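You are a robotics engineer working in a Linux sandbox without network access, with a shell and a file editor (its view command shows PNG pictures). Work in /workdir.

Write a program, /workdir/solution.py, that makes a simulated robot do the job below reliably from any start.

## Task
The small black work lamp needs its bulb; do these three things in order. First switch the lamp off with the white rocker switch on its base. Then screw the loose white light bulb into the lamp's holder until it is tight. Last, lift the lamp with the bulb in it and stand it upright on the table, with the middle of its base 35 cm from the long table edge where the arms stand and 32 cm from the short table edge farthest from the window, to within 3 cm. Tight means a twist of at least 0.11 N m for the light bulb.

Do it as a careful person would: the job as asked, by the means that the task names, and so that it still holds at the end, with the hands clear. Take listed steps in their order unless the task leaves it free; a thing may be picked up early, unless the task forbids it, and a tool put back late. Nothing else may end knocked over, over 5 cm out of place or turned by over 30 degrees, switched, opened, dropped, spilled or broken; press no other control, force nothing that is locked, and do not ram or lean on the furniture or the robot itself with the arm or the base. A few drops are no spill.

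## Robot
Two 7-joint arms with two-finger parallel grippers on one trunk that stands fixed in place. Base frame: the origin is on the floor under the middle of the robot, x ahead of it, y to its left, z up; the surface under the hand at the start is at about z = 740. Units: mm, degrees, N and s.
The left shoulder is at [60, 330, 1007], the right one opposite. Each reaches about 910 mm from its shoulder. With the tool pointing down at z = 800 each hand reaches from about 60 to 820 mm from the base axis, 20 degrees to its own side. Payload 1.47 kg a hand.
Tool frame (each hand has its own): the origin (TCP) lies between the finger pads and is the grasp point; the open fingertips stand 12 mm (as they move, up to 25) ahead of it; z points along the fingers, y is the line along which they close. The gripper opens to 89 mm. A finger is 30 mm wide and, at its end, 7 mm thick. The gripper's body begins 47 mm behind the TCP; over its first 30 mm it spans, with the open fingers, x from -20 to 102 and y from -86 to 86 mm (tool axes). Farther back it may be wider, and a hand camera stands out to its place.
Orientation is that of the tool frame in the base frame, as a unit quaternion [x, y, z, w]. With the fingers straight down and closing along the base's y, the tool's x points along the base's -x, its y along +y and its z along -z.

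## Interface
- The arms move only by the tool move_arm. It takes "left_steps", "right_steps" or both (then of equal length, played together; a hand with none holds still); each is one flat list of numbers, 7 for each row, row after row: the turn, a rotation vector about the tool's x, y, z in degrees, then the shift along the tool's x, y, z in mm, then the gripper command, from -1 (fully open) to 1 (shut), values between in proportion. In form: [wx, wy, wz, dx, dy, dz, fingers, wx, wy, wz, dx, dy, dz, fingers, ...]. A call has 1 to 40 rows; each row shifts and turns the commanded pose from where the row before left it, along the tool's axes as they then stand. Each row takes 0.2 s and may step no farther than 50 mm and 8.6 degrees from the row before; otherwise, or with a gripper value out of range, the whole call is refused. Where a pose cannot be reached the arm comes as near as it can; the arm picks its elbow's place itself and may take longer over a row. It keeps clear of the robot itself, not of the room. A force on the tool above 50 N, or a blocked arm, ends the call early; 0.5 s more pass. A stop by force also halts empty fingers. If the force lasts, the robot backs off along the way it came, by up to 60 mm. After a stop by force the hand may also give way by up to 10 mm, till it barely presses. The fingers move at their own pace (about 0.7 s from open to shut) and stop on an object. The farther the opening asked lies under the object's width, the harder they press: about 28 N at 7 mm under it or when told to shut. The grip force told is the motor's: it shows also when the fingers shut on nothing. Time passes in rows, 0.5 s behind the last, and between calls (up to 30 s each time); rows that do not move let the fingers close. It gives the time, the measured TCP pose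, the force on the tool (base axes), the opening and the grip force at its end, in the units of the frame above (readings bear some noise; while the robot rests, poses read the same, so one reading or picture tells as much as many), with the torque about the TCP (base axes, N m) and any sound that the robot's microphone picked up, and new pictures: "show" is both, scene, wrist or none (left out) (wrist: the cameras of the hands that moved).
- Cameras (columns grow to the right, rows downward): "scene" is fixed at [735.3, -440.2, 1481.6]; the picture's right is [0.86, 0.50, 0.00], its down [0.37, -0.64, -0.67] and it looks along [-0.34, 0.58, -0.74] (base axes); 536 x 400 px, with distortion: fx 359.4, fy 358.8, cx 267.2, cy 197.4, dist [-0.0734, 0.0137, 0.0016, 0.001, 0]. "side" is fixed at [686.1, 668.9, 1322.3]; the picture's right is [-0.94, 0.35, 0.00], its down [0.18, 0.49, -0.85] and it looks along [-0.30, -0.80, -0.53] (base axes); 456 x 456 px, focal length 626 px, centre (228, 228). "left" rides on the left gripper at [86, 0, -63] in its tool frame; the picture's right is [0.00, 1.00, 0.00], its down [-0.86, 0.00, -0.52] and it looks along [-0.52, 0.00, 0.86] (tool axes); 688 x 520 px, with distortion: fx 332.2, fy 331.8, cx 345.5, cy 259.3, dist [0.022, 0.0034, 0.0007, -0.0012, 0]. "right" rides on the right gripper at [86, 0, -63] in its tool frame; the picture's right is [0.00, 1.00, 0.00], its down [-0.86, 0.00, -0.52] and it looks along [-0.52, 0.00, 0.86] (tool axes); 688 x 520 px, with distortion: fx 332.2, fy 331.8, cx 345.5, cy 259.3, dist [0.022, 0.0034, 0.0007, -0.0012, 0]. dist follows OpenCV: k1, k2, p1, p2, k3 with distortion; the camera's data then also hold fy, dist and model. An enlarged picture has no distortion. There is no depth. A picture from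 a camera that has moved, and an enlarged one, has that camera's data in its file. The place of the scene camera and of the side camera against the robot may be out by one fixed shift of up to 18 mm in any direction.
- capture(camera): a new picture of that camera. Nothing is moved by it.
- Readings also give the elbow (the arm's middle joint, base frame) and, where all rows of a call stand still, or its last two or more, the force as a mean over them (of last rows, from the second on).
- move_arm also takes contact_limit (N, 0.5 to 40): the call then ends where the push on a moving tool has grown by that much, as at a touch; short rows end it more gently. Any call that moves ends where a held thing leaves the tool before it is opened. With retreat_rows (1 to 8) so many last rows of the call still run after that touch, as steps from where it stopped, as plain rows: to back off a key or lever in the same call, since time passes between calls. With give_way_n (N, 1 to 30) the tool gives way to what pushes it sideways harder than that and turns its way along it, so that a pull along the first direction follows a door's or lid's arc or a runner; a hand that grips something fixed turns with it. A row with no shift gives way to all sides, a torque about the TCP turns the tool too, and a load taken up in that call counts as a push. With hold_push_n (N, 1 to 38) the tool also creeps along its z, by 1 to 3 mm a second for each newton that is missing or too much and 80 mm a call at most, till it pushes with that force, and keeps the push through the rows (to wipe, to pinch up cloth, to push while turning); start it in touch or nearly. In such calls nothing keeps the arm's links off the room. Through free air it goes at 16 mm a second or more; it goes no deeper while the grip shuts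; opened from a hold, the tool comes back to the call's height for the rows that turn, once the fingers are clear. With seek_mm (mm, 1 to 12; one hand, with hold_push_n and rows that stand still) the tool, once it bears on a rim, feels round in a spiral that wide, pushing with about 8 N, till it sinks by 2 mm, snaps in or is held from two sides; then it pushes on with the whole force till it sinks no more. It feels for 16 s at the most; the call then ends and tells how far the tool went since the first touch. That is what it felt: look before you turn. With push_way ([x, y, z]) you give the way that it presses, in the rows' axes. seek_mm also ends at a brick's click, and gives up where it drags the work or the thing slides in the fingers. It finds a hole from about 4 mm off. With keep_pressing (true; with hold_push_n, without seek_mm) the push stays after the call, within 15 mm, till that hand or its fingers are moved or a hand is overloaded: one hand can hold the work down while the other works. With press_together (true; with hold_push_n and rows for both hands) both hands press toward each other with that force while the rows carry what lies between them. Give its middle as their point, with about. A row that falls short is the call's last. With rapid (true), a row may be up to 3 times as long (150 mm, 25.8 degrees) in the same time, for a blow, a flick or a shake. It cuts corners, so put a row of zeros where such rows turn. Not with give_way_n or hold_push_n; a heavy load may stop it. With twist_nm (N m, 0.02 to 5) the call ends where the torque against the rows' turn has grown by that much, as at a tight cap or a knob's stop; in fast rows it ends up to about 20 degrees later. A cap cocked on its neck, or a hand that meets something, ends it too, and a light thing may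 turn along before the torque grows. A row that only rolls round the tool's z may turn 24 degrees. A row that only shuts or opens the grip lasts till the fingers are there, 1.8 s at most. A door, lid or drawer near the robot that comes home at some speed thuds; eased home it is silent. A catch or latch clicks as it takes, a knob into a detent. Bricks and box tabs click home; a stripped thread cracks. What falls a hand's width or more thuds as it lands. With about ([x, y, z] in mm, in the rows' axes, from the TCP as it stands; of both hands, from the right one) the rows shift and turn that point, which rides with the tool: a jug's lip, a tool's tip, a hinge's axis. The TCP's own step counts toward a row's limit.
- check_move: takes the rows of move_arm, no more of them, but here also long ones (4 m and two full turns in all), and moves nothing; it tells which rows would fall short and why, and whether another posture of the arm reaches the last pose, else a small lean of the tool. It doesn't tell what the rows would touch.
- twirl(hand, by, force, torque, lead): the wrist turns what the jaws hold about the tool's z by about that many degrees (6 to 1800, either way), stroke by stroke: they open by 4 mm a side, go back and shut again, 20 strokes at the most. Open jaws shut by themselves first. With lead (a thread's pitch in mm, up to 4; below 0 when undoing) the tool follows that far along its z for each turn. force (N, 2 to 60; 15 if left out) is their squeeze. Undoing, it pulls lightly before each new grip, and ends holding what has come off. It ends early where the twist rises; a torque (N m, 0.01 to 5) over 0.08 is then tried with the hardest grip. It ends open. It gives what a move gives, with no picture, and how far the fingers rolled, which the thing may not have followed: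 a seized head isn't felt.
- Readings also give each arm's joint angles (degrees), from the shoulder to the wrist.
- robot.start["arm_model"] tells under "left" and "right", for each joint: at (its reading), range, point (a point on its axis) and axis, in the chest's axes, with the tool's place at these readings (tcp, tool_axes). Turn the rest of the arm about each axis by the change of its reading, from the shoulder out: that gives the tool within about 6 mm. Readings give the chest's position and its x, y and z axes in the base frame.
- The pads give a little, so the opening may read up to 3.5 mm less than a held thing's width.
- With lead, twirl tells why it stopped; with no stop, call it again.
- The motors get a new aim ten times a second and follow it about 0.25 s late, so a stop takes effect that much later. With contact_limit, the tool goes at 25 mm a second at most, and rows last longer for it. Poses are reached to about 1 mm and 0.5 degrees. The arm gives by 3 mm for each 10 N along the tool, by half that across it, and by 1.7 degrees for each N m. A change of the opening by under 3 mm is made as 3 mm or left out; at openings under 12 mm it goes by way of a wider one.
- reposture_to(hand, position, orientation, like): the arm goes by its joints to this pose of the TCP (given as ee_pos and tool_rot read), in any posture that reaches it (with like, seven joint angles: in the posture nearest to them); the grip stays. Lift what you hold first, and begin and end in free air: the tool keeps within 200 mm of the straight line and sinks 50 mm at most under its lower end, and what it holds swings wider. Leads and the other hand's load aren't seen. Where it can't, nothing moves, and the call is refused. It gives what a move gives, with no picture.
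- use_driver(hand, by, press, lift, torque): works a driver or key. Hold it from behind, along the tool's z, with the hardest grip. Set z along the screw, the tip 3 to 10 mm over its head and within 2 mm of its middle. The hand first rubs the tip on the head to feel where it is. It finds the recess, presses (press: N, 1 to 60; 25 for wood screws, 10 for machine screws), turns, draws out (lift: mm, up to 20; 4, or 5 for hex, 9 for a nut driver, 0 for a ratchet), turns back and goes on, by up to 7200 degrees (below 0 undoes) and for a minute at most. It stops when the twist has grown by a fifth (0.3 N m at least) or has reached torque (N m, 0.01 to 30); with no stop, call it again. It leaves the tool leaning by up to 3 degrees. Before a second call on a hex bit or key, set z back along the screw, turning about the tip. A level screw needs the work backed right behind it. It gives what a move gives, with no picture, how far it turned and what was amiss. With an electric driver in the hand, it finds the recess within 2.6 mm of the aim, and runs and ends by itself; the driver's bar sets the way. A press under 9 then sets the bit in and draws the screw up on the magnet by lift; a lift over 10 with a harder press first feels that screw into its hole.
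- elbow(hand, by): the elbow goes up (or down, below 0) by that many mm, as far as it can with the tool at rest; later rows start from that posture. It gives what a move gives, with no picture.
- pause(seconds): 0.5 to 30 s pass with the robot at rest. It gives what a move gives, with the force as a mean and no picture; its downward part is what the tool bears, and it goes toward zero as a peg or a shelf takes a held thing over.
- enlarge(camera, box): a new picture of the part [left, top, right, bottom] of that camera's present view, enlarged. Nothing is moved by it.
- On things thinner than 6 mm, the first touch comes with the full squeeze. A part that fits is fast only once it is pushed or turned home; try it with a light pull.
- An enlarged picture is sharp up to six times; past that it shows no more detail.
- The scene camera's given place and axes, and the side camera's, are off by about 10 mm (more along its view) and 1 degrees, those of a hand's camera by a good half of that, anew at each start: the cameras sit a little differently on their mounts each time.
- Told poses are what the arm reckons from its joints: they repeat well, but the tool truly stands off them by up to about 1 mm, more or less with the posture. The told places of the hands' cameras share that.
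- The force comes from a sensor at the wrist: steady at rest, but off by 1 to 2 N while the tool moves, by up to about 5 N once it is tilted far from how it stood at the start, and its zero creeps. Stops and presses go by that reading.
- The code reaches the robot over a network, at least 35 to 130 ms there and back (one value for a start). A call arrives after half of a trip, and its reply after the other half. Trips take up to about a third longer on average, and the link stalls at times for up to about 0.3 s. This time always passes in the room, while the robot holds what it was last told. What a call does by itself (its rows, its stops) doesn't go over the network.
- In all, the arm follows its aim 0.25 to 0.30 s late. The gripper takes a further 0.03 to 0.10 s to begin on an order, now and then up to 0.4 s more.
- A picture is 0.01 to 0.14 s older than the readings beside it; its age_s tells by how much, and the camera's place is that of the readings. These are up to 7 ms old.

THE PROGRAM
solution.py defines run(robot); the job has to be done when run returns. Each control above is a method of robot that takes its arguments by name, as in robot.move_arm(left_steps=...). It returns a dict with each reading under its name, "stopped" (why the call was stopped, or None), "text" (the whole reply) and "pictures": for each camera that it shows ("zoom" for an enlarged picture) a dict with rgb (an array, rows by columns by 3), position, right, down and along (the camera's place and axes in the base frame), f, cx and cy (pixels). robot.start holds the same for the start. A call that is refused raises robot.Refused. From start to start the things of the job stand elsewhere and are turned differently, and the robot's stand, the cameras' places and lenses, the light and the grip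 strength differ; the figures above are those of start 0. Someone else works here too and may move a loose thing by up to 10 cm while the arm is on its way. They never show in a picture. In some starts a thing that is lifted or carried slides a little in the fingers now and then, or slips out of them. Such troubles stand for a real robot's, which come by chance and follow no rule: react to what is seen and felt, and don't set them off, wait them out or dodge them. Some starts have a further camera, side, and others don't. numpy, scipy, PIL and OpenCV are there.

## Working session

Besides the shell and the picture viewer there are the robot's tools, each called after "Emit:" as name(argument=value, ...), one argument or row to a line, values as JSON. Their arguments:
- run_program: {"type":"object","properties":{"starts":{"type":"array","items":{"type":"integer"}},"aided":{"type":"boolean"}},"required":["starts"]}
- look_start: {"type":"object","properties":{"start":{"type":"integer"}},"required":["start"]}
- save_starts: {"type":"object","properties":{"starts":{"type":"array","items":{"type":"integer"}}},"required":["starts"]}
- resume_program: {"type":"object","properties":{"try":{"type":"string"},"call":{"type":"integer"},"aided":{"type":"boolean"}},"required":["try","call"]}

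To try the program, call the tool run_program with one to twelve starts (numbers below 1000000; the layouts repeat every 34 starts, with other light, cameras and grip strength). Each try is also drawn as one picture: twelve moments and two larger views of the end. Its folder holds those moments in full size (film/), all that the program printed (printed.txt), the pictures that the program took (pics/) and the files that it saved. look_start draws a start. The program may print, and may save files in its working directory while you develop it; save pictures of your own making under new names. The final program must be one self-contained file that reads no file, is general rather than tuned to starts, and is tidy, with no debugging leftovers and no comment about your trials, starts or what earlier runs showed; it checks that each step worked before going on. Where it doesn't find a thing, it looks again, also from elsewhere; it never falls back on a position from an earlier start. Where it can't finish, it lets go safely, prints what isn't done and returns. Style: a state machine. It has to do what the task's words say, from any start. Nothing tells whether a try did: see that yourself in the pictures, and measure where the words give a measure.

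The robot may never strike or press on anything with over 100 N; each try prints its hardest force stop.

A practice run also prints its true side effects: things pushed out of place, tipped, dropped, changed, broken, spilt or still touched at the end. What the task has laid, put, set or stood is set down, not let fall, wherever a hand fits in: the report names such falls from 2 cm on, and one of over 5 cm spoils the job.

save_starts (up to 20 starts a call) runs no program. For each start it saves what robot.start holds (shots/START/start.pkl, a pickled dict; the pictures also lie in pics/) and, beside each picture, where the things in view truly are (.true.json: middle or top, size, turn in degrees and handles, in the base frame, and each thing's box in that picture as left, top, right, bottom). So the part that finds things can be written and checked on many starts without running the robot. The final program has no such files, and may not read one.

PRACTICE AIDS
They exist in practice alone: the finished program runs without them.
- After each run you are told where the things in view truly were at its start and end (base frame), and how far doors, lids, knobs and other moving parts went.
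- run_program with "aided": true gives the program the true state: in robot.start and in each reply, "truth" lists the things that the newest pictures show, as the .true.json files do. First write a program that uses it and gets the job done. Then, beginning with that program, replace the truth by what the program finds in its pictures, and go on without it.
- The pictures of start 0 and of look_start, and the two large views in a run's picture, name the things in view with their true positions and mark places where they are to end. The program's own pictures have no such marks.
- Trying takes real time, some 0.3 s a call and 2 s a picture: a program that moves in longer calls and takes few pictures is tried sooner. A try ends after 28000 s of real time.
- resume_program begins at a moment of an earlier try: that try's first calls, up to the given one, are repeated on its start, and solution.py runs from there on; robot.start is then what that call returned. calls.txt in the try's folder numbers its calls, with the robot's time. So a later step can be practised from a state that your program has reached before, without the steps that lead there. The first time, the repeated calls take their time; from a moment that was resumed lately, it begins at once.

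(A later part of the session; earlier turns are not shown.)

```bash
cd /workdir && cat src/k_job.py
```

```text
# ---------------------------------------------------------------- the job

PRESS_FORCES = 14, 25, 38
PUSH, TWIST, TIGHTENING = 9.0, 0.15, 20.0
PATIENCE = 12


class Job:
    """Each state is a method that does one step, checks it, and gives the next state. Trouble leads to `recover`."""

    def __init__(self, robot):
        readings = dict(robot.start)
        self.arms = [Arm(robot, readings, side) for side in ("left", "right")]
        self.planner = Planner(self.arms)
        self.sight = Sight(self.arms, self.planner)
        self.switched_off = self.inserted = self.tight = self.placed = self.clicked = False
        self.arm = self.held_bulb = self.held_lamp = None
        self.goal = self.socket_side = self.unwound_yaws = self.picked_at = self.stroke = self.way = None
        self.screwed = 0.0
        self.count = Counter()

    def run(self):
        state = self.survey
        while state and self.count["troubles"] < PATIENCE + 4:
            try:
                state = state()
            except Trouble as trouble:
                print(f"{state.__name__}: {trouble}")
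                self.count["troubles"] += 1
                state = self.recover
        steps = {"switching the lamp off": self.switched_off, "screwing the bulb in": self.tight,
                 "standing the lamp at its place": self.placed}
        undone = [step for step, done in steps.items() if not done]
        print(f"Not done: {', '.join(undone)}." if undone else "The job is done.")

    # ---- helpers

    @property
    def foot(self):
        return self.sight.lamp.pose.origin

    @property
    def free_arms(self):
        return [arm for arm in self.arms if not len(arm.load)]

    def near_arms(self, point):
        return sorted(self.arms, key=lambda arm: np.linalg.norm(arm.shoulder - point) - 200 * (arm is self.arm))

    def approach(self, options, opening, **how):
        option = self.planner.approach(options, opening, **how)
        self.arm = option.arm
        return option

    def take_hold(self, width, what):
        if abs(self.arm.grip(SHUT) - width) > 4.5:
            raise Trouble(f"the {what} is not between the fingers")

    def note_held_bulb(self, pose):
        """Notes where the bulb is while the hand has it; None when the hand has it no more."""
        self.held_bulb = pose and self.arm.pose.relative(pose)
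        self.arm.load = self.held_bulb.place(BULB.hull) if pose else np.zeros((0, 3))

    def measure_held_bulb(self, view):
        last = self.arm.pose.absolute(self.held_bulb)
        pose = self.sight.measure_bulb(view, [last, held_bulb_guess(view, self.arm.pose, last.axes)], 2)
        self.note_held_bulb(pose)
        return pose

    def measure_held_lamp(self):
        """Notes how the lamp hangs in the fingers, and gives how far it has sunk since the last look."""
        last = self.arm.pose.absolute(self.held_lamp)
        lamp = fit_lamp(self.arm.view(last.place(LAMP.hull)), last, 12, [Thing(BULB, last.shifted(SEATED * last.axes[:, 2]))])
        if lamp.support < 0.55 or lamp.pose.origin[2] < TABLE_Z + LAMP_LIFT - 15:
            raise Trouble("the lamp slid in the fingers")
        self.held_lamp = self.arm.pose.relative(lamp.pose)
        return last.origin[2] - lamp.pose.origin[2]

    def bear_down(self, unloaded):
        """Presses the lamp straight onto the table, so that it neither turns along nor tilts."""
        push = PUSH + np.clip((self.screwed - 780) / 20, 0, 12)
        for _ in range(5):
            excess = self.arm.read("force") - unloaded - push * UP
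            if np.linalg.norm(excess) < 2.2:
                return
            self.arm.move([self.arm.pose.shifted(np.clip(excess * [0.25, 0.25, 0.5], -3, 3))], 1.5)

    def twist(self, degrees, rate, **stops):
        """Turns the held bulb clockwise and follows its thread down; tells whether the turn was stopped."""
        start = self.arm.pose
        angles = np.linspace(0, degrees, int(np.ceil(degrees / rate)) + 1)[1:]
        stopped = self.arm.move([start.turned(-a, start.origin).shifted(-a / 360 * PITCH * UP) for a in angles], **stops)
        self.screwed -= np.degrees(turn_vector(self.arm.pose.axes @ start.axes.T)[2])
        return bool(stopped)

    def next_step(self):
        if not self.switched_off:
            return self.press_switch
        if not self.inserted:
            return self.insert_bulb if self.held_bulb else self.pick_bulb
        return self.inspect_lamp if self.tight else self.reach_bulb

    # ---- states: finding the things

    def survey(self):
        sight = self.sight
        sight.survey(self.free_arms)
        (bare, likeness), (crowned, crown) = (best_place([lamp_likeness(view, GRID, with_bulb) for view in sight.surveyed])
                                              for with_bulb in (False, True))
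        if max(likeness, crown) < 0.3:
            raise Trouble("the lamp was not found")
        self.inserted = crown > 0.62 and not self.held_bulb
        sight.things.clear()
        if self.inserted:
            sight.expect_assembled(crowned, (INSERTED + SEATED) / 2)
        else:
            sight.expect("lamp", Pose(bare, UPRIGHT))
            self.tight, self.screwed = False, 0.0
        return self.study_lamp

    def study_lamp(self):
        sight = self.sight
        fits = [sight.measure_lamp(sight.look_at_lamp([arm], side + np.array([0, 15, -15, 30, -30])))
                for arm in self.free_arms[::-1] for side in (185, 255)]
        if sight.read_switch(fits) < -0.15 * len(fits):
            self.switched_off = False
        if self.goal is None:
            self.goal, self.socket_side = measure_table(sight.views)
        turns = unwinding_turns(sight.latest(len(fits)), self.foot, sight.yaw, self.socket_side)
        self.unwound_yaws = [sight.yaw + degrees for degrees in turns]
        return self.next_step() if self.inserted or self.held_bulb else self.find_bulb

    def find_bulb(self):
        self.sight.find_bulb()
        return self.next_step()

    # ---- states: the switch

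    def press_switch(self):
        planned = self.foot
        options = press_options(self.planner, self.free_arms, planned, self.sight.yaw)
        arm, (ready, pressed), _ = self.planner.approach(options, SHUT, margins=(10, 2, 6))
        self.sight.measure_lamp(arm)
        if np.linalg.norm(self.foot - planned) > 4:
            raise Trouble("the lamp has moved")
        above = pressed.shifted(self.foot - planned + 9 * UP)
        arm.creep([above])
        arm.settle(above)
        self.clicked = arm.press_down(PRESS_FORCES[min(self.count["presses"], 2)])
        self.count["presses"] += 1
        arm.go([above, ready], 15)
        self.sight.expect("lamp", self.sight.lamp.pose)
        return self.check_switch

    def check_switch(self):
        sight = self.sight
        offness = sight.read_switch([sight.measure_lamp(sight.look_at_switch(self.planner.working))])
        self.switched_off = offness > (-0.1 if self.clicked else max(0.3 - 0.1 * self.count["presses"], 0.0))
        if not self.switched_off and self.count["presses"] >= len(PRESS_FORCES):
            raise Trouble("the switch is still on")
        return self.next_step()

    # ---- states: the bulb

    def pick_bulb(self):
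        planned = self.sight.bulb.pose
        options = pick_options(self.near_arms(planned.origin), planned, self.foot)
        arm, (_, grasp, lifted, *_), _ = self.approach(options, AJAR, margins=(15, 5, 3))
        bulb = self.sight.measure_bulb(arm.view(self.sight.bulb.hull), [planned], 8)
        grasp = grasp.shifted(bulb.origin - planned.origin)
        arm.creep([grasp.shifted(-45 * grasp.axes[:, 2]), grasp])
        arm.settle(grasp)
        self.take_hold(2 * GLOBE_RADIUS, "bulb")
        del self.sight.things["bulb"]
        self.picked_at = on_table(bulb.origin)
        self.note_held_bulb(bulb)
        arm.go([lifted], 20)
        return self.insert_bulb

    def insert_bulb(self):
        arm, sight = self.arm, self.sight
        self.measure_held_bulb(arm.view(arm.pose.place(1.3 * arm.load)))
        wanted = azimuth(arm.pose.axes[:, 0]) - 35 * (self.count["insertions"] % 3)
        options = [Option(arm, insertion(self.held_bulb, self.foot, side), side)
                   for side in sorted(SIDES, key=lambda side: abs(wrap(side - wanted)))]
        side = self.approach(options, 2 * GLOBE_RADIUS, step=25).detail
        self.measure_held_bulb(arm.view(arm.pose.place(1.3 * arm.load)))
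        mouth = self.foot + RIM_HEIGHT * UP
        for _ in range(4):
            arm.creep([holding(self.held_bulb, on_table(mouth, HOVER_HEIGHT), side)])
            view = arm.view(np.r_[sight.lamp.hull, arm.pose.place(arm.load)])
            bulb = self.measure_held_bulb(view)
            lamp = Fit(view, LAMP, [sight.lamp.pose], 10, screens=[Thing(BULB, bulb)])
            if lamp.support < 0.55:
                raise Trouble("the holder is not where it was expected")
            mouth = lamp.pose.place(RIM_HEIGHT * UP)
            miss = (mouth - bulb.place(-CAP_DEPTH * UP)) * [1, 1, 0]
            if np.linalg.norm(miss) < 1.5 and bulb.axes[2, 2] > np.cos(np.radians(1.5)):
                break
        self.count["insertions"] += 1
        aim = arm.pose.shifted(miss)
        arm.move([aim.shifted(-2 * UP), aim.shifted(-32 * UP)], 2, contact_limit=6)
        height = arm.pose.place(self.held_bulb.origin)[2] - TABLE_Z
        if height > INSERTED + 4:
            raise Trouble("the cap did not go into the holder")
        arm.grip(AJAR)
        self.note_held_bulb(None)
        sight.expect_assembled(self.foot, INSERTED)
        sight.measure_assembled(arm)
        self.inserted = True
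        return self.reach_bulb

    def reach_bulb(self):
        globe = self.sight.bulb.pose.origin
        self.stroke = self.approach(stroke_options(self.planner, self.near_arms(globe), globe), AJAR).detail
        return self.grip_bulb

    def grip_bulb(self):
        self.sight.measure_assembled(self.arm)
        self.arm.settle(swing(self.stroke, self.sight.bulb.pose.origin)[0])
        return self.screw_bulb

    def screw_bulb(self):
        arm = self.arm
        unloaded = arm.force_at_rest()
        self.take_hold(2 * GLOBE_RADIUS, "bulb")
        self.bear_down(unloaded)
        resisted = self.twist(self.stroke.span - TIGHTENING, 5, twist_nm=TWIST - 0.04)
        if resisted:
            self.bear_down(unloaded)
            resisted = self.twist(0.7 * TIGHTENING, 1.5, twist_nm=TWIST)
        if resisted:
            self.bear_down(unloaded)
            self.twist(0.3 * TIGHTENING, 1.5)
        arm.grip(AJAR)
        if resisted:
            self.tight = self.sight.measure_assembled(arm)[1] < SEATED + (3.0 if self.screwed > 650 else 1.5)
            if not self.tight:
                raise Trouble("the bulb binds before it is seated")
            return self.inspect_lamp
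        if self.screwed > 1100:
            raise Trouble("the bulb does not get tight")
        arm.go(swing(self.stroke, self.sight.bulb.pose.origin)[:1])
        return self.grip_bulb

    # ---- states: the lamp

    def inspect_lamp(self):
        lamp, _ = self.sight.measure_assembled(self.sight.look_at_switch(self.near_arms(self.foot)))
        if self.sight.read_switch([lamp]) < -0.15:
            return self.study_lamp
        upright = lamp.pose.axes[2, 2] > np.cos(np.radians(2.5))
        self.placed = self.count["carries"] > 0 and upright and np.linalg.norm(self.foot - self.goal) < 12
        return self.finish if self.placed or self.count["carries"] >= PATIENCE else self.lift_lamp

    def lift_lamp(self):
        planned, winding = self.foot, self.unwound_yaws[0] - self.sight.yaw
        options = carry_options(self.near_arms((planned + self.goal) / 2), planned, self.goal, winding)
        arm, (_, take, lifted, *way, _, _), _ = self.approach(options, AJAR)
        self.sight.measure_assembled(arm)
        take, lifted = take.shifted(self.foot - planned), lifted.shifted(self.foot - planned)
        arm.creep([take])
        arm.settle(take)
        self.take_hold(HOLDER_WIDTH, "holder")
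        self.held_lamp = arm.pose.relative(self.sight.lamp.pose)
        arm.go([lifted], 8)
        self.count["carries"] += 1
        self.measure_held_lamp()
        self.way = path([arm.pose, *way], 5, 3)
        return self.carry_lamp

    def carry_lamp(self):
        """Carries the lamp a short way on, and looks whether it has slid; a stop without a slide is a tug of the cord."""
        arm = self.arm
        start, stretch, self.way = arm.pose, self.way[:8], self.way[8:]
        stopped = arm.move(stretch, 6.5, 4, contact_limit=3.5)
        if self.measure_held_lamp() < 2 and stopped:
            arm.go(path([arm.pose, start], 5, 3)[:4], 6.5, 4)
            self.count["tugs"] += 1
            if self.count["tugs"] % 2 == 0:
                self.unwound_yaws.reverse()
            raise Trouble("the lamp was held back on its way")
        return self.carry_lamp if self.way else self.set_lamp_down

    def set_lamp_down(self):
        arm, held, self.held_lamp = self.arm, self.held_lamp, None
        arm.move([Pose(on_table(arm.pose.origin, HOLDER_GRIP_HEIGHT - 8), arm.pose.axes)], 2, contact_limit=10)
        arm.grip(AJAR)
        self.sight.yaw += azimuth(-arm.pose.axes[:, 2]) % 360 - azimuth(-held.axes[2]) % 360
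        self.sight.expect_assembled(on_table(arm.pose.origin), SEATED)
        arm.creep([stepped_back(arm.pose)])
        return self.inspect_lamp

    # ---- states: after trouble, and at the end

    def recover(self):
        if self.held_lamp:
            return self.set_lamp_down
        if self.held_bulb and abs(self.arm.grip(SHUT) - 2 * GLOBE_RADIUS) > 6:
            self.note_held_bulb(None)
        for arm in self.arms:
            if arm in self.free_arms and 20 < arm.read("width") < AJAR - 5:
                arm.grip(AJAR)
            self.planner.park(arm)
        if self.count["troubles"] < PATIENCE:
            return self.survey
        return self.put_bulb_back if self.held_bulb else None

    def put_bulb_back(self):
        options = [Option(self.arm, [holding(self.held_bulb, self.picked_at + (CAP_DEPTH + up) * UP, side) for up in (40, -5)])
                   for side in SIDES]
        arm, (_, down), _ = self.approach(options, 2 * GLOBE_RADIUS, step=25)
        arm.move([down], 2, contact_limit=4)
        arm.grip(AJAR)
        self.note_held_bulb(None)
        return self.finish

    def finish(self):
        for arm in self.arms:
            self.planner.park(arm)


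def run(robot):
    Job(robot).run()
```

```bash
cd /workdir && cat src/a_base.py src/b_view.py src/c_find.py src/d_fit.py
```

```text
"""Switches the work lamp off, screws its bulb in and stands the lamp at a measured place on the table.

Both hand cameras look at the lamp and the bulb; models of the two are fitted to the pictures, which also
calibrates the cameras. Every motion is first played through on a model of the arm and of the room.
The job itself is the state machine in `Job`. Units are mm, degrees, N and N m, in the base frame.
"""
import itertools
from collections import Counter, deque, namedtuple

import cv2
import numpy as np
from scipy import ndimage
from scipy.optimize import least_squares
from scipy.spatial.transform import Rotation

UP = np.array([0.0, 0.0, 1.0])
TABLE_Z = 740.0
FROM_LONG_EDGE, FROM_SHORT_EDGE = 350.0, 320.0


class Trouble(Exception):
    """A step did not go as planned."""


# ---------------------------------------------------------------- geometry

def unit(v):
    return v / np.linalg.norm(v, axis=-1, keepdims=True)


def turn(vector):
    """Rotation matrix of a rotation vector in radians."""
    return cv2.Rodrigues(np.asarray(vector, float))[0]


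def turn_vector(matrix):
    return cv2.Rodrigues(np.ascontiguousarray(matrix))[0].ravel()


def about_z(degrees):
    return turn([0.0, 0.0, np.radians(degrees)])


def heading(degrees):
    a = np.radians(degrees)
    return np.stack([np.cos(a), np.sin(a), np.zeros_like(a)], -1)


def azimuth(v):
    return np.degrees(np.arctan2(v[..., 1], v[..., 0]))


def wrap(degrees):
    return (degrees + 180.0) % 360.0 - 180.0


def ramp(x, low, high):
    return np.clip((x - low) / (high - low), 0.0, 1.0)


def soften(r):
    """Residuals whose squares give outliers little weight."""
    return np.sign(r) * np.sqrt(np.log1p(r * r))


def on_table(xy, height=0.0):
    return np.array([xy[0], xy[1], TABLE_Z + height])


def leaning(side, lean, roll=0.0):
    """Tool axes with the fingers down and the body leaning toward azimuth `side`, where at roll 0 the camera is."""
    return about_z(side) @ turn([0.0, np.radians(lean), 0.0]) @ np.diag([1.0, -1.0, -1.0]) @ about_z(roll)


class Pose(namedtuple("Pose", "origin axes")):
    def place(self, points):
        return self.origin + points @ self.axes.T

    def local(self, points):
        return (points - self.origin) @ self.axes

    def relative(self, other):
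        """The pose `other` in this frame."""
        return Pose(self.local(other.origin), self.axes.T @ other.axes)

    def absolute(self, other):
        """The pose that is `other` in this frame."""
        return Pose(self.place(other.origin), self.axes @ other.axes)

    def shifted(self, by):
        return Pose(self.origin + by, self.axes)

    def turned(self, degrees, centre):
        """This pose turned about the vertical through `centre`."""
        rotation = about_z(degrees)
        return Pose(centre + rotation @ (self.origin - centre), rotation @ self.axes)

    def gap(self, other):
        angle = np.linalg.norm(turn_vector(self.axes.T @ other.axes))
        return np.linalg.norm(other.origin - self.origin), np.degrees(angle)


def path(poses, step, angle):
    """The poses after the first, with more between them so that none is over `step` and `angle` from the last."""
    out = []
    for a, b in zip(poses, poses[1:]):
        count = int(np.ceil(max(*np.divide(a.gap(b), (step, angle)), 0.01)))
        twist = turn_vector(a.axes.T @ b.axes)
        for share in np.arange(1, count + 1) / count:
            out.append(Pose(a.origin + share * (b.origin - a.origin), a.axes @ turn(share * twist)))
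    return out


# ---------------------------------------------------------------- pictures

class View:
    """A hand camera's picture without distortion.

    `light` and `blueness` are measured against the table's wood, and `ground` marks bare wood or carpet.
    `mount` is that camera's estimated error (shift, turn); `hand` is the gripper, which hides a part of the scene.
    """

    def __init__(self, picture, mount, hand):
        self.mount, self.hand = mount, hand
        self.told_eye = np.array(picture["position"], float)
        self.told_axes = unit(np.array([picture["right"], picture["down"], picture["along"]], float))
        self.f, self.centre = picture["f"], np.array([picture["cx"], picture["cy"]])
        rgb = picture["rgb"]
        if "dist" in picture:
            ideal = np.array([[self.f, 0, self.centre[0]], [0, self.f, self.centre[1]], [0, 0, 1]])
            real = ideal.copy()
            real[1, 1] = picture["fy"]
            maps = cv2.initUndistortRectifyMap(real, np.array(picture["dist"], float), None, ideal, rgb.shape[1::-1], cv2.CV_32F)
            rgb = cv2.remap(rgb, *maps, cv2.INTER_LINEAR, borderMode=cv2.BORDER_REPLICATE)
        self.size = np.array(rgb.shape[1::-1])
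        red, green, blue = cv2.split(np.log(cv2.GaussianBlur(rgb.astype(np.float32), (0, 0), 0.8) + 6))
        self.light, self.blueness, greenness = (red + green + blue) / 3, blue - red, green - (red + blue) / 2
        wood = (self.blueness < -0.3) & (self.blueness > -0.8) & (greenness > 0.04) & (self.light > 4.2)
        if wood.sum() < 500:
            wood = self.blueness <= np.percentile(self.blueness, 20)
        self.light -= np.median(self.light[wood])
        self.blueness -= np.percentile(self.blueness[wood], 40)
        greenness -= np.median(greenness[wood])
        self.ground = (np.abs(self.blueness) < 0.19) & (np.abs(greenness + 0.02) < 0.07) & (self.light > -0.9)

    def camera(self, mount=None):
        mount = self.mount if mount is None else mount
        return self.told_eye + mount[:3] @ self.told_axes, turn(mount[3:]) @ self.told_axes

    @property
    def eye(self):
        return self.camera()[0]

    def project(self, points, mount=None):
        eye, axes = self.camera(mount)
        local = (points - eye) @ axes.T
        return self.centre + self.f * local[..., :2] / np.maximum(local[..., 2:], 1e-3)

    def outline(self, points, tangents):
        """The pixels of a contour, and its normals in the picture."""
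        uv = self.project(points)
        return uv, unit(self.project(points + 0.1 * tangents) - uv + 1e-9)[..., ::-1] * [1, -1]

    def pixels(self, image, uv, outside=0.0):
        flat = np.clip(uv.reshape(-1, 2), -9, 9999).astype(np.float32)
        padded = np.concatenate([flat, np.zeros((1024 - len(flat) % 1024, 2), np.float32)]).reshape(-1, 1024, 2)
        values = cv2.remap(image, padded, None, cv2.INTER_LINEAR, borderValue=(outside,) * 3)
        return values.reshape((-1,) + image.shape[2:])[:len(flat)].reshape(uv.shape[:-1] + image.shape[2:])

    def sample(self, image, points, outside=0.0):
        return self.pixels(image, self.project(points), outside)

    @property
    def pale(self):
        return ramp(self.blueness, 0.10, 0.24) * ramp(self.light, -0.55, -0.3)

    @property
    def dark(self):
        return ramp(-self.light, 0.35, 0.7) * ramp(self.blueness, 0.05, 0.2)


GRID_X, GRID_Y = np.arange(200.0, 900.0, 4.0), np.arange(-500.0, 500.0, 4.0)
GRID = np.stack(np.meshgrid(GRID_X, GRID_Y, [TABLE_Z], indexing="ij"), -1)[:, :, 0]


def lamp_likeness(view, feet, with_bulb):
    """How much the picture looks as if the lamp stood at each of `feet`."""
    near = unit((view.eye - feet) * [1, 1, 0])
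    side = np.cross(UP, near)

    def mean(image, spots):
        return np.mean([view.sample(image, feet + a * near + b * side + c * UP) for a, b, c in spots], axis=0)

    arc = np.radians([-100, -65, -30, 0, 30, 65, 100])
    dark, pale = view.dark, view.pale
    base = mean(dark, [(31 * np.cos(a), 31 * np.sin(a), 13) for a in arc])
    around = mean(dark, [(47 * np.cos(a), 47 * np.sin(a), 0) for a in arc])
    if with_bulb:
        return np.sqrt(np.clip(base - around, 0, 1) * globe_likeness(view, feet + SEATED * UP))
    holder = mean(pale, [(0, -15, 101), (0, 15, 101), (15, 0, 101), (-15, 0, 101), (18, 0, 90), (18, 0, 75), (18, 0, 60)])
    beside = mean(pale, [(0, s * 26, h) for s in (-1, 1) for h in (65, 85, 101)])
    return np.sqrt(np.clip(base - around, 0, 1) * np.clip(holder - beside, 0, 1))


def globe_likeness(view, centres):
    """How much the picture looks as if the bulb's globe were at each of `centres`."""
    sight = unit(centres - view.eye)
    a = unit(np.cross(sight, [0.6, 0.8, 0.0]))
    b = np.cross(sight, a)
    pale = view.pale * ramp(view.light, -0.3, -0.05)

    def ring(radius, count):
        angles = np.arange(count) * 2 * np.pi / count
        return np.array([view.sample(pale, centres + radius * (np.cos(t) * a + np.sin(t) * b)) for t in angles])

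    rim = ring(21, 12)
    return np.clip(rim - ring(33, 12), 0, 1).mean(0) * ring(11, 6).mean(0)


def best_place(maps):
    """The grid cell on which three pictures agree best, each allowed a small camera error, and their mean likeness."""
    agreed = np.sort([ndimage.maximum_filter(m, 5) for m in maps], axis=0)[-3:].mean(0)
    cell = np.unravel_index(np.argmax(agreed + 0.3 * ndimage.gaussian_filter(np.mean(maps, 0), 1.5)), agreed.shape)
    return GRID[cell], agreed[cell]


def globe_rim(eye, radius):
    """Points and tangents of the outline that a globe round the origin has from `eye`."""
    sight, share = unit(eye), radius / np.linalg.norm(eye, axis=-1, keepdims=True)
    a, angles = unit(np.cross(sight, [0.6, 0.8, 0.0])), np.radians(np.arange(0, 360, 6.0))[:, None]
    out = np.cos(angles) * a + np.sin(angles) * np.cross(sight, a)
    return radius * (share * sight + np.sqrt(1 - share ** 2) * out), np.cross(sight, out)


class Shape:
    """A solid of revolution: its outline (height, radius), its crisp circles, and a globe round the origin.

    `flanks` are the ranges of height over which its sides show as edges; `marks` are two heights on its axis.
    """

    def __init__(self, outline, circles, flanks, marks, globe=0.0):
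        self.heights, self.radii = np.array(outline, float).T
        self.circles, self.flanks, self.globe = circles, flanks, globe
        self.marks = np.outer(marks, UP)
        height, radius = np.mgrid[-150:200, 0:150]
        self.field = ndimage.distance_transform_edt((radius > self.radius(height)) & (np.hypot(height, radius) >= globe))
        rings = [*outline, *((globe * np.sin(a), globe * np.cos(a)) for a in np.radians([0, 45, 85]) if globe)]
        self.hull = np.concatenate([r * heading(np.arange(0, 360, 30.0)) + h * UP for h, r in rings])

    def radius(self, height):
        return np.interp(height, self.heights, self.radii, left=-1, right=-1)

    def distance(self, points):
        cells = [points[..., 2] + 150, np.hypot(points[..., 0], points[..., 1])]
        return ndimage.map_coordinates(self.field, cells, order=1, mode="nearest")

    def hides(self, points, eye):
        ray = points[..., None, :] + np.arange(2.0, 130.0, 2.0)[:, None] * unit(eye - points)[..., None, :]
        inside = np.hypot(ray[..., 0], ray[..., 1]) < self.radius(ray[..., 2]) - 0.7
        return (inside | (np.linalg.norm(ray, axis=-1) < self.globe - 0.7)).any(-1)

    def contour(self, eye):
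        """Points and tangents of the edges that are seen from `eye`, all in the solid's own frame."""
        points, tangents = [], []
        for height, radius in self.circles:
            out = heading(np.linspace(0, 360, int(20 + radius), endpoint=False))
            points.append(radius * out + height * UP)
            tangents.append(np.cross(UP, out))
        for low, high in self.flanks:
            height = np.arange(low, high, 2.5)
            radius = self.radius(height)
            slope = self.radius(height + 0.5) - self.radius(height - 0.5)
            cosine = (radius + slope * (eye[2] - height)) / np.hypot(*eye[:2])
            seen = np.abs(cosine) < 1
            for sign in (-1, 1):
                out = heading(azimuth(eye) + sign * np.degrees(np.arccos(cosine[seen])))
                points.append(radius[seen, None] * out + height[seen, None] * UP)
                tangents.append(unit(slope[seen, None] * out + UP))
        if self.globe:
            rim, along = globe_rim(eye, self.globe)
            free = (rim[:, 2] > self.heights[-1]) & ~self.hides(rim, 2 * rim - eye)
            points.append(rim[free])
            tangents.append(along[free])
        points, tangents = np.concatenate(points), np.concatenate(tangents)
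        seen = ~self.hides(points, eye)
        return points[seen], tangents[seen]


RIM_HEIGHT, CAP_DEPTH, GLOBE_RADIUS = 101.0, 78.3, 26.9
INSERTED, SEATED, PITCH = 161.5, 154.3, 3.6
HOLDER_WIDTH, HOLDER_GRIP_HEIGHT = 36.6, 78.0
LAMP = Shape([(0, 38.5), (13, 38.5), (16, 5), (53.4, 5), (53.5, 18.3), (RIM_HEIGHT, 18.3)], flanks=[(56, 99)],
             circles=[(RIM_HEIGHT, 18.35), (RIM_HEIGHT, 13.5), (53.5, 18.3), (1, 38.5), (12.7, 38.5)], marks=(10, RIM_HEIGHT))
BULB = Shape([(-CAP_DEPTH, 12.0), (-53.1, 12.5), (-44, 13.8), (-34, 18.2), (-29, 19.8), (-15, 22.3)], globe=GLOBE_RADIUS,
             flanks=[(-71, -54), (-52, -18)], circles=[(-53.1, 12.4), (-72.7, 12.0)], marks=(0, -60))


class Thing:
    """A shape at rest in one place, and what the cameras saw of it there."""

    def __init__(self, shape, pose):
        self.shape, self.pose, self.sightings = shape, pose, []

    @property
    def hull(self):
        return self.pose.place(self.shape.hull)

    def distance(self, points):
        return self.shape.distance(self.pose.local(points))

    def hides(self, points, eye):
        return self.shape.hides(self.pose.local(points), self.pose.local(eye))


class Edges:
    """The edges in a picture, at the scale that things have near `point`."""

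    def __init__(self, view, point):
        self.view = view
        self.scale = view.f / np.linalg.norm(point - view.eye)
        blurred = cv2.GaussianBlur(np.dstack([view.light, 1.5 * view.blueness]), (0, 0), max(0.25 * self.scale, 0.5))
        self.slopes = [cv2.Sobel(blurred, cv2.CV_32F, *order) * self.scale / 8 for order in ((1, 0), (0, 1))]

    def strength(self, uv, normals):
        across = sum(self.view.pixels(self.slopes[k], uv) * normals[..., k, None] for k in (0, 1))
        return np.linalg.norm(across, axis=-1)

    def merit(self, uv, normals):
        """How well each contour lies on edges that stand out from the texture beside them."""
        on, left, right = (np.tanh(self.strength(uv + d * self.scale * normals, normals) / 0.15) for d in (0, -2.5, 2.5))
        return np.sum(on - (left + right) / 2, axis=-1) / max(uv.shape[-2], 50)


def held_bulb_guess(view, tool, axes):
    """The likeliest pose of a bulb that may have slid in the fingers: first of its globe, then of its neck."""
    edges = Edges(view, tool.origin)
    steps, found = np.arange(-24.0, 24.1, 0.7), []
    for x in steps:
        centres = tool.place(np.array(list(itertools.product([x], (-1.2, 0, 1.2), steps))))[:, None]
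        uv = view.project(centres + globe_rim(view.eye - centres, GLOBE_RADIUS)[0])
        merit = edges.merit(uv, unit(uv - view.project(centres)))
        found.append((merit.max(), centres[merit.argmax(), 0]))
    globe = max(found, key=lambda entry: entry[0])[1]
    sight, found = unit(view.eye - globe), []
    rolls = np.array([turn(a * sight) for a in np.radians(np.arange(-35, 35.1))])
    for pitch in np.radians(np.arange(-36, 36.1, 1.5)):
        pitched = turn(pitch * unit(np.cross(sight, axes[:, 2]))) @ axes
        points, tangents = BULB.contour((view.eye - globe) @ pitched)
        merit = edges.merit(*view.outline(globe + points @ (rolls @ pitched).swapaxes(1, 2), tangents @ (rolls @ pitched).swapaxes(1, 2)))
        found.append((merit.max(), rolls[merit.argmax()] @ pitched))
    return Pose(globe, max(found, key=lambda entry: entry[0])[1])


class Fit:
    """A shape laid onto the edges of one picture.

    It is sought within `search` mm of the guessed poses and may tilt by about `tilt` degrees; the things in
    `screens` may hide parts of it. `support` is the share of its contour on which an edge was found.
    """

    def __init__(self, view, shape, guesses, search, tilt=1.0, screens=()):
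        self.view, self.shape, self.screens = view, shape, screens
        edges = Edges(view, guesses[0].origin)
        self.scale = edges.scale
        self.pose = guess = max((self.slide(edges, guess, search) for guess in guesses), key=lambda found: found[0])[1]
        for reach in (3.0, 2.0, 1.2, 1.0):
            self.snap(edges, reach)
            self.settle(guess, tilt)
        self.support = np.sum(np.abs(self.misses(self.pose)) < 0.5) / max(self.count, 50)

    @property
    def pose(self):
        """Kept relative to the camera, so that it follows when the camera's calibration gets better."""
        eye, axes = self.view.camera()
        return Pose(eye + self.relative.origin @ axes, axes.T @ self.relative.axes)

    @pose.setter
    def pose(self, pose):
        eye, axes = self.view.camera()
        self.relative = Pose(axes @ (pose.origin - eye), axes @ pose.axes)

    def trace(self, pose):
        """The contour's points in sight, their pixels and its normals there."""
        points, tangents = self.shape.contour(pose.local(self.view.eye))
        uv, normals = self.view.outline(pose.place(points), tangents @ pose.axes.T)
        seen = np.all((uv > 3) & (uv < self.view.size - 4), axis=1)
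        for thing in (self.view.hand, *self.screens):
            seen &= ~thing.hides(pose.place(points), self.view.eye)
        return points[seen], uv[seen], normals[seen]

    def slide(self, edges, guess, search):
        steps = np.arange(-search, search + 0.1, 0.6)
        shifts = np.stack(np.meshgrid(steps, steps), -1).reshape(-1, 1, 2)
        eye, axes = self.view.camera()
        best = -1.0, guess
        for farther in np.arange(-(search // 4), search // 4 + 1) * 4.0:
            pose = guess.shifted(farther * unit(guess.origin - eye))
            points, uv, normals = self.trace(pose)
            depth = (pose.place(points) - eye) @ axes[2]
            score = np.concatenate([edges.merit(uv + self.view.f * row / depth[:, None], normals)
                                    for row in np.array_split(shifts, 8)])
            if score.max() > best[0]:
                best = score.max(), pose.shifted(shifts[score.argmax(), 0] @ axes[:2])
        return best

    def snap(self, edges, reach):
        points, uv, normals = self.trace(self.pose)
        offsets = np.arange(-reach, reach + 0.01, 0.1)
        line = uv[:, None] + self.scale * offsets[:, None] * normals[:, None]
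        strength = edges.strength(line, normals[:, None])
        peak = np.argmax(strength * np.exp(-(offsets / reach) ** 2), axis=1)
        rows = np.arange(len(uv))
        for _ in range(4):
            around = np.clip(peak[:, None] + [-1, 0, 1], 0, len(offsets) - 1)
            peak = around[rows, strength[rows[:, None], around].argmax(1)]
        good = (strength[rows, peak] > 0.05) & (peak > 0) & (peak < len(offsets) - 1)
        self.count = len(uv)
        self.points, self.normals, self.found = points[good], normals[good], line[rows, peak][good]

    def misses(self, pose):
        """How far, in mm, the edges found lie from the shape at that pose."""
        return np.sum((self.view.project(pose.place(self.points)) - self.found) * self.normals, axis=1) / self.scale

    def settle(self, guess, tilt):
        start = self.pose

        def moved(x):
            return Pose(start.origin + x[:3], turn(np.radians(x[3:])) @ start.axes)

        def residuals(x):
            pose = moved(x)
            drift = np.degrees(turn_vector(pose.axes @ guess.axes.T))
            return np.r_[soften(self.misses(pose) / 0.3), (pose.origin - guess.origin) / 5, drift / tilt]

        self.pose = moved(least_squares(residuals, np.zeros(6), max_nfev=15).x)


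def calibrate(mounts, things):
    """Finds the cameras' mounting errors and the things' places that agree best with all sightings."""
    usual = np.array([4, 4, 10, 0.008, 0.008, 0.008])
    split = 6 * len(mounts)

    def residuals(x):
        trial = {id(mount): error * usual for mount, error in zip(mounts, x[:split].reshape(-1, 6))}
        out = [x[:split]]
        for thing, shift in zip(things, x[split:].reshape(-1, 2)):
            marks = thing.pose.place(thing.shape.marks) + np.r_[shift, 0]
            for fit in thing.sightings:
                eye, axes = fit.view.camera(trial[id(fit.view.mount)])
                misses = (marks - eye) @ axes.T - fit.relative.place(thing.shape.marks)
                out.append(2 * soften((misses / [1.0, 1.0, 2.0]).ravel()))
        return np.concatenate(out)

    x = least_squares(residuals, np.r_[np.ravel(np.divide(mounts, usual)), np.zeros(2 * len(things))], max_nfev=60).x
    for mount, error in zip(mounts, x[:split].reshape(-1, 6)):
        mount[:] = error * usual
    for thing, shift in zip(things, x[split:].reshape(-1, 2)):
        thing.pose = thing.pose.shifted(np.r_[shift, 0])
```

```bash
cd /workdir && cat src/f_room.py src/g_arm.py src/h_plan.py
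```

```text
def table_edge(views, outward, stretch, span):
    """Points on the table's straight edge that faces about azimuth `outward`, where wood steps down to a darker floor."""
    distances = np.arange(*span, 2.0)
    best = 0.35, None
    for normal in heading(outward + np.arange(-8, 8.1, 0.5)):
        points = distances[:, None, None] * normal + np.linspace(*stretch, 40)[:, None] * np.cross(UP, normal) + TABLE_Z * UP
        votes = 0
        for view in views:
            inner, outer = (view.sample(view.light, points + d * normal, np.nan) for d in (-3, 3))
            step = ndimage.gaussian_filter1d(np.nan_to_num(inner - outer), 1.0, axis=0)
            wood = (np.abs(view.sample(view.blueness, points - 4 * normal)) < 0.19) & (inner > -0.3)
            votes = votes + (wood & (step > 0.08) & (step == ndimage.maximum_filter1d(step, 7, axis=0)))
        score = np.minimum(ndimage.convolve1d(1.0 * votes, [0.3, 0.7, 1.0, 0.7, 0.3], axis=0), 1).mean(1)
        if score.max() > best[0]:
            first = np.argmax(score > 0.6 * score.max())
            band = slice(max(first - 3, 0), first + 8)
            best = score.max(), np.repeat(points[band].reshape(-1, 3), votes[band].ravel(), axis=0)
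    if best[1] is None:
        raise Trouble("an edge of the table was not found")
    return best[1]


def measure_table(views):
    """The lamp's goal, and the azimuth that the short edge away from the window faces."""
    long_edge = table_edge(views, 180, (-150, 200), (-420, -100))
    short_edge = table_edge(views, 90, (-560, -320), (100, 520))

    def residuals(x):
        goal = on_table(x)
        return soften(np.r_[(long_edge - goal) @ heading(x[2] + 90) - FROM_LONG_EDGE,
                            (short_edge - goal) @ heading(x[2]) - FROM_SHORT_EDGE] / 2)

    x = least_squares(residuals, [long_edge[:, 0].mean() + FROM_LONG_EDGE, short_edge[:, 1].mean() - FROM_SHORT_EDGE, 90.0]).x
    return on_table(x), x[2]


class Room:
    """Distances to the bulky things on the table; space counts as taken until a picture shows it empty."""

    CELL = 6.0
    LOW = np.array([120.0, -620.0, TABLE_Z])

    def __init__(self, shoulders):
        self.levels = self.LOW + self.CELL * np.moveaxis(np.mgrid[:140, :207, :40:2], 0, -1)
        self.ceiling = np.where(np.min([self.span(s) for s in shoulders], axis=0) < 560, TABLE_Z + 140, 2000.0)
        self.views, self.field = deque(maxlen=24), None

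    def span(self, point):
        return np.linalg.norm(self.levels[:, :, 0, :2] - point[:2], axis=-1)

    def add(self, view):
        self.views.append(view)
        self.field = None

    def leave_out(self, centre, radius):
        """Takes a thing that is modelled by itself out of the map."""
        self.ceiling[self.span(centre) < radius] = TABLE_Z
        self.field = None

    def heights(self):
        free = np.zeros(self.levels.shape[:3], bool)
        for view in self.views:
            ground = cv2.erode(cv2.medianBlur(view.ground.astype(np.uint8), 5), np.ones((3, 3), np.uint8))
            free |= view.sample(ground.astype(np.float32), self.levels) > 0.9
        airy = ndimage.minimum_filter1d(free, 3, axis=2, origin=-1)
        z = self.levels[..., 2]
        tops = airy & ~np.pad(airy, ((0, 0), (0, 0), (1, 0)))[:, :, :-1] & (z < TABLE_Z + 140)
        heights = np.maximum(np.where(airy, z, np.inf).min(2), np.where(tops, z, 0).max(2))
        return ndimage.grey_opening(np.minimum(heights, self.ceiling), size=(5, 5))

    def distance(self, points):
        if self.field is None:
            above = TABLE_Z + self.CELL * np.arange(1, 81) > self.heights()[..., None]
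            self.field = self.CELL * ndimage.distance_transform_edt(above).astype(np.float32)
        cells = np.moveaxis((points - self.LOW) / self.CELL, -1, 0)
        return ndimage.map_coordinates(self.field, cells, order=1, mode="nearest")


# ---------------------------------------------------------------- the arms

OPEN, AJAR, SHUT = 89.0, 72.0, 0.0
CAMERA_PLACE = np.array([86.0, 0.0, -63.0])
CAMERA_AXES = unit(np.array([[0.0, 1.0, 0.0], [-0.855, 0.0, -0.518], [-0.518, 0.0, 0.855]]))
CAMERA_DIP = 58.8


class Gripper:
    """The gripper at one opening, with its camera and the wrist, as boxes and as points all over them."""

    def __init__(self, width):
        self.reach = tip = np.interp(width, [35, 54, 71, 89], [24.5, 22.0, 18.5, 12.0])
        pad = width / 2
        finger = [(-15, 15, pad, pad + 6.5, tip - 40, tip, 10), (-8, 8, pad + 6, pad + 13, tip - 50, tip - 8, 10),
                  (-14, 14, pad + 6, pad + 27, -46, -20, 14)]
        body = [(-14, 14, 30, 50 + 0.41 * width, -68, -33, 14), (-25, 25, 0, 50, -80, -46, 13),
                (-35, 35, 0, 50, -150, -80, 25), (-55, -32, 0, 15, -118, -78, 20), (70, 108, 0, 15, -100, -62, 13),
                (37, 80, 0, 13, -125, -90, 22), (-35, 35, 0, 35, -290, -150, 35)]
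        half = np.concatenate([list(itertools.product(*(np.linspace(a, b, int(np.ceil((b - a) / box[6])) + 1)
                                                        for a, b in zip(box[0:6:2], box[1:6:2])))) for box in finger + body])
        self.points = np.unique(np.r_[half, half * [1, -1, 1]], axis=0)
        self.lows, self.highs = np.array(finger)[:, 0:6:2] - 1, np.array(finger)[:, 1:6:2] + 1

    def hides(self, points, eye):
        ray = points[:, None] + np.linspace(0, 1, 100)[:, None] * (eye - points)[:, None]
        ray[..., 1] = np.abs(ray[..., 1])
        return np.all((ray[..., None, :] > self.lows) & (ray[..., None, :] < self.highs), axis=-1).any((1, 2))


class Arm:
    """One arm: its readings, its motions, and a model of its joints that tells where a motion will take them."""

    def __init__(self, robot, readings, side):
        self.robot, self.readings, self.side = robot, readings, side
        self.opening, self.heard = OPEN, ""
        self.load = np.zeros((0, 3))
        self.mount = np.zeros(6)
        model = readings["arm_model"][side]
        chest = Pose(np.array(readings["chest position"]), np.array(readings["chest axes"]).T)
        self.rest, self.limits = np.radians(model["at"]), np.radians(model["range"]).T
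        self.pivots, self.hinges = chest.place(np.array(model["point"])), unit(np.array(model["axis"]) @ chest.axes.T)
        self.rest_pose = Pose(chest.place(np.array(model["tcp"])), self.pose.axes)
        self.shoulder = self.pivots[0]

    def read(self, name):
        return np.array(self.readings[f"{self.side}_{name}"], float)

    @property
    def pose(self):
        return Pose(self.read("ee_pos"), Rotation.from_quat(self.read("tool_rot")).as_matrix())

    @property
    def joints(self):
        return np.radians(self.read("joint angles"))

    @property
    def hand(self):
        return Thing(Gripper(self.read("width")), self.pose)

    def forward(self, joints):
        """The tool's pose, and a point and the axis of each joint."""
        rotation, shift = np.eye(3), np.zeros(3)
        pivots, hinges = np.empty((7, 3)), np.empty((7, 3))
        for k in range(7):
            pivots[k], hinges[k] = rotation @ self.pivots[k] + shift, rotation @ self.hinges[k]
            rotation = rotation @ turn(self.hinges[k] * (joints[k] - self.rest[k]))
            shift = pivots[k] - rotation @ self.pivots[k]
        return Pose(rotation @ self.rest_pose.origin + shift, rotation @ self.rest_pose.axes), pivots, hinges

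    def forearm(self, joints):
        """Points inside the forearm and the wrist's housing, which is wide along the sixth joint's axis."""
        _, pivots, hinges = self.forward(joints)
        back = hinges[4] * np.sign(hinges[4] @ (pivots[3] - pivots[4]))
        return np.array([pivots[4] + along * back + aside * hinges[5] for along in range(0, 300, 60) for aside in (-45, 45)])

    def solve(self, joints, goal, swivel=None):
        """The least change of `joints` that reaches the nearby pose `goal`; `swivel` draws the third joint that way."""
        for _ in range(2 if swivel is None else 4):
            pose, pivots, hinges = self.forward(joints)
            jacobian = np.vstack([np.cross(hinges, pose.origin - pivots).T / 300, hinges.T])
            error = np.r_[(goal.origin - pose.origin) / 300, turn_vector(goal.axes @ pose.axes.T)]
            drift = np.zeros(7)
            if swivel is not None:
                drift[2] = np.clip(np.radians(swivel) - joints[2], -0.15, 0.15)
            step = np.linalg.solve(jacobian @ jacobian.T + 1e-4 * np.eye(6), error - jacobian @ drift)
            joints = joints + drift + jacobian.T @ step
        return joints

    def follow(self, joints, poses):
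        """The postures that the arm goes through along `poses`, or None where it can't do so with ease."""
        postures = []
        for pose in poses:
            before, joints = joints, self.solve(joints, pose)
            room = np.minimum(joints - self.limits[0], self.limits[1] - joints)
            room_before = np.minimum(before - self.limits[0], self.limits[1] - before)
            cramped = (room < np.radians(4)) & (room < room_before)
            if cramped.any() or np.abs(joints - before).max() > np.radians(22) or joints[3] < np.radians(40):
                return None
            postures.append(joints)
        return postures

    def postures(self, goal):
        """Elbow-up postures that reach `goal`."""
        for swivel in (0, -30, 30):
            joints = self.rest
            for pose in path([self.rest_pose, goal], 40, 12) + [goal]:
                joints = self.solve(joints, pose, swivel)
            joints = self.solve(joints, goal)
            joints[::2] = np.radians(wrap(np.degrees(joints[::2])))
            if max(self.forward(joints)[0].gap(goal)) < 1:
                yield joints

    def call(self, control, **arguments):
        try:
            reply = getattr(self.robot, control)(**arguments)
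        except self.robot.Refused as refusal:
            raise Trouble(f"{control} was refused ({refusal})") from refusal
        self.readings.update({name: value for name, value in reply.items() if name.startswith(("left_", "right_"))})
        self.heard = str(reply.get("heard"))
        return reply

    def rows(self, poses, step=40.0, angle=8.0):
        poses = [self.pose] + path([self.pose, *poses], step, angle)
        fingers = 1 - 2 * self.opening / OPEN
        return [[*np.degrees(turn_vector(a.axes.T @ b.axes)), *a.local(b.origin), fingers] for a, b in zip(poses, poses[1:])]

    def move(self, poses, step=40.0, angle=8.0, **stops):
        """Goes through `poses` in straight lines; gives the reason if the motion was stopped."""
        rows = self.rows(poses, step, angle)
        for k in range(0, len(rows), 40):
            steps = {f"{self.side}_steps": np.ravel(rows[k:k + 40]).tolist()}
            stopped = self.call("move_arm", **steps, **stops)["stopped"]
            if stopped:
                return stopped
        return None

    def go(self, poses, step=40.0, angle=8.0, **stops):
        """A motion through free air, which has to arrive."""
        stopped = self.move(poses, step, angle, **stops)
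        distance, angle = self.pose.gap(poses[-1])
        if stopped or distance > 12 or angle > 5:
            raise Trouble(f"the {self.side} hand did not get there ({stopped or 'out of reach'})")

    def creep(self, poses):
        """A slow motion close to things, which ends at a touch."""
        self.go(poses, 5, 5, contact_limit=12)

    def settle(self, goal):
        for _ in range(2):
            distance, angle = self.pose.gap(goal)
            if distance > 1.0 or angle > 0.8:
                self.go([goal], 10, 4)

    def grip(self, opening):
        self.opening = opening
        self.move([self.pose])
        return float(self.read("width"))

    def reposture(self, pose, joints):
        self.call("reposture_to", hand=self.side, position=pose.origin.tolist(), like=np.degrees(joints).tolist(),
                  orientation=Rotation.from_matrix(pose.axes).as_quat().tolist())
        if self.pose.gap(pose)[0] > 12:
            raise Trouble(f"the {self.side} arm did not change its posture")

    def go_home(self):
        """Takes an easy posture with the fingers down, in front of the shoulder."""
        home = Pose(on_table(self.shoulder + 340 * heading(10 * np.sign(self.shoulder[1])), 330), leaning(180, 0))
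        self.reposture(home, next(self.postures(home), self.rest))

    def change_posture(self, pose, joints):
        try:
            self.reposture(pose, joints)
        except Trouble:
            self.go_home()
            self.reposture(pose, joints)

    def force_at_rest(self):
        self.call("pause", seconds=0.5)
        return self.read("force")

    def press_down(self, most):
        """Presses in short, slow pushes until something clicks or the force is `most`; tells whether it clicked."""
        unloaded = self.force_at_rest()
        for _ in range(18):
            stopped = self.move([self.pose.shifted(-2 * UP)], 0.7)
            if stopped or "click" in self.heard or (self.read("force") - unloaded)[2] > most:
                break
        return "click" in self.heard

    def view(self, points=None):
        """A picture of the hand's camera: all of it, or enlarged round `points`."""
        if points is None:
            return View(self.call("capture", camera=self.side)["pictures"][self.side], self.mount, self.hand)
        picture = self.readings["pictures"][self.side]
        local = (self.pose.local(points) - CAMERA_PLACE) @ CAMERA_AXES.T - self.mount[:3]
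        uv = picture["f"] * local[:, :2] / np.maximum(local[:, 2:], 1.0) + [picture["cx"], picture["cy"]]
        size = np.array(picture["rgb"].shape[1::-1])
        extent = size * min(1.0, np.max((np.ptp(uv, axis=0) + 50) / size))
        corner = np.clip((uv.min(0) + uv.max(0) - extent) / 2, 0, size - extent)
        box = np.r_[corner, corner + extent].astype(int).tolist()
        return View(self.call("enlarge", camera=self.side, box=box)["pictures"]["zoom"], self.mount, self.hand)


# ---------------------------------------------------------------- planning

Option = namedtuple("Option", "arm poses detail", defaults=[None])


class Planner:
    """Picks among ways of doing a step and brings a hand there, clear of the room and of the things in `things`."""

    def __init__(self, arms):
        self.arms = arms
        self.room = Room([arm.shoulder for arm in arms])
        self.things = {}
        self.working = set(arms)

    def gaps(self, poses, points):
        """For each pose, how near these points of the tool come to the room, to the things and to the table."""
        found = []
        for k in range(0, len(poses), 100):
            placed = np.array([pose.place(points) for pose in poses[k:k + 100]])
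            near = [thing.distance(placed).min(1) for thing in self.things.values()] + [np.full(len(placed), 150.0)]
            found.append([self.room.distance(placed).min(1), np.min(near, axis=0), placed[..., 2].min(1) - TABLE_Z])
        return np.hstack(found)

    def clear(self, poses, points, margins):
        return all(gap.min() >= margin for gap, margin in zip(self.gaps(poses, points), margins))

    def fits(self, option, points, margins):
        """Whether there is space for an option; beyond its second pose the things count no more, as they are moved."""
        return (self.clear(path(option.poses[:1] + option.poses[:2], 20, 15), points, margins)
                and self.clear(path(option.poses[:1] + option.poses, 20, 15), points, (margins[0], 0, margins[2])))

    def arm_clear(self, arm, postures):
        core = np.array([arm.forearm(joints) for joints in postures[::-2]])
        return np.min([self.room.distance(core), core[..., 2] - TABLE_Z, *(t.distance(core) for t in self.things.values())]) > 60

    def passage(self, arm, joints, poses, points):
        """The postures along a way through free air, or None if it is not clear or not in reach."""
        steps = path(poses, 20, 8)
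        ends = self.gaps([poses[0], poses[-1]], points)
        margins = [min(wanted, gap.min() - 2) for wanted, gap in zip((25, 20, 20), ends)]
        postures = self.clear(steps, points, margins) and arm.follow(joints, steps)
        return postures if postures and self.arm_clear(arm, postures) else None

    @staticmethod
    def raised(pose):
        return pose.shifted(max(TABLE_Z + 250 - pose.origin[2], 0) * UP)

    @staticmethod
    def drawn_in(arm, pose):
        out = (pose.origin - arm.shoulder) * [1, 1, 0]
        return Pose(on_table(arm.shoulder + 420 * unit(out), 310), pose.axes)

    def ways_out(self, arm, pose):
        """Ways from `pose` to the free air in front of the shoulder."""
        back, inward = pose.shifted(-70 * pose.axes[:, 2]), self.drawn_in(arm, pose)
        aside = [pose.shifted(along * pose.axes[:, 0] + 20 * UP) for along in (70, -70)]
        return [[self.raised(pose), inward], [back, self.raised(back), inward], [inward], [pose.shifted(60 * UP), inward],
                *([first, inward] for first in (back, *aside))]

    def way_out(self, arm, joints, pose, points):
        """The first of the ways out that is clear and in reach, and the posture at its end."""
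        for way in self.ways_out(arm, pose):
            postures = self.passage(arm, joints, [pose, *way], points)
            if postures:
                return way, postures[-1]
        return None, None

    def can_work(self, option, joints):
        """Whether the arm can go through the option's poses from this posture, and get away afterward."""
        arm, last = option.arm, option.poses[-1]
        postures = arm.follow(joints, path(option.poses[:1] + option.poses, 20, 8))
        return bool(postures) and self.arm_clear(arm, postures) and any(
            arm.follow(postures[-1], path([last, *way], 20, 8)) for way in self.ways_out(arm, last)[:2])

    def direct_way(self, option, points):
        arm, goal = option.arm, option.poses[0]
        start = arm.pose
        for way in ([goal], [self.raised(start), self.raised(goal), goal]):
            postures = self.passage(arm, arm.joints, [start, *way], points)
            if postures and self.can_work(option, postures[-1]) and self.way_out(arm, postures[-1], goal, points)[0]:
                return way
        return None

    def fresh_way(self, option, points):
        """A posture in free air and the way on from it, planned backward from the work."""
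        arm, goal = option.arm, option.poses[0]
        for joints in arm.postures(goal):
            if self.can_work(option, joints):
                way, posture = self.way_out(arm, joints, goal, points)
                if way:
                    return posture, way[::-1] + [goal]
        return None, None

    def withdraw(self, arm, points, step=40.0):
        """Takes a hand to the free air; where no way there is surely clear, it creeps along the roomiest one."""
        def promise(way):
            steps = path([arm.pose, *way], 20, 8)
            return bool(arm.follow(arm.joints, steps)), np.minimum(self.gaps(steps, points).min(0), 15).mean()

        clear, _ = self.way_out(arm, arm.joints, arm.pose, points)
        if clear:
            arm.go(clear, step)
        else:
            arm.creep(max(self.ways_out(arm, arm.pose), key=promise))

    def park(self, arm):
        if arm in self.working:
            points = np.r_[arm.hand.shape.points, arm.load]
            self.withdraw(arm, points)
            swing = np.sign(arm.shoulder[1]) * 15 - azimuth(arm.pose.origin - arm.shoulder)
            way = [arm.pose.turned(share * swing, arm.shoulder) for share in np.linspace(0, 1, 5)]
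            if self.passage(arm, arm.joints, way, points):
                arm.go(way)
            else:
                arm.go_home()
            self.working.remove(arm)

    def travel(self, arm, way, points, step):
        """Goes along `way`, and creeps at its end where that is low enough to meet a thing that was moved."""
        top = max((thing.hull[:, 2].max() for thing in self.things.values()), default=TABLE_Z)
        steps = path([arm.pose, *way], step, 8)
        low = len(list(itertools.takewhile(lambda pose: pose.place(points)[:, 2].min() < top + 10, steps[::-1])))
        if low < len(steps):
            arm.go(steps[:len(steps) - low], 1.1 * step, 8.5)
        if low:
            arm.creep(steps[-low:])

    def plans(self, options, gripper, margins):
        """The options that can be carried out, each with the posture to take first, if any, and the way to it."""
        clear = (option for option in options if self.fits(option, gripper, margins))
        first = list(itertools.islice(clear, 8))
        direct = ((o, None, self.direct_way(o, np.r_[gripper, o.arm.load])) for o in first)
        fresh = ((o, *self.fresh_way(o, np.r_[gripper, o.arm.load])) for o in itertools.chain(first, clear))
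        return ((option, joints, way) for option, joints, way in itertools.chain(direct, fresh) if way)

    def approach(self, options, opening, margins=(10, 4, 6), alone=True, step=40.0):
        """Brings a hand to the first pose of the first option that it can carry out, and gives that option."""
        gripper = Gripper(opening).points
        for option, joints, way in itertools.islice(self.plans(options, gripper, margins), 6):
            arm, points = option.arm, np.r_[gripper, option.arm.load]
            for other in self.arms:
                if alone and other is not arm:
                    self.park(other)
            self.working.add(arm)
            if joints is not None:
                self.withdraw(arm, points, step)
                arm.change_posture(way.pop(0), joints)
            if not len(arm.load):
                arm.opening = opening
            self.travel(arm, way, points, step)
            if len(option.poses) == 1 or self.can_work(option, arm.joints):
                return option
        raise Trouble("no clear way was found")
```

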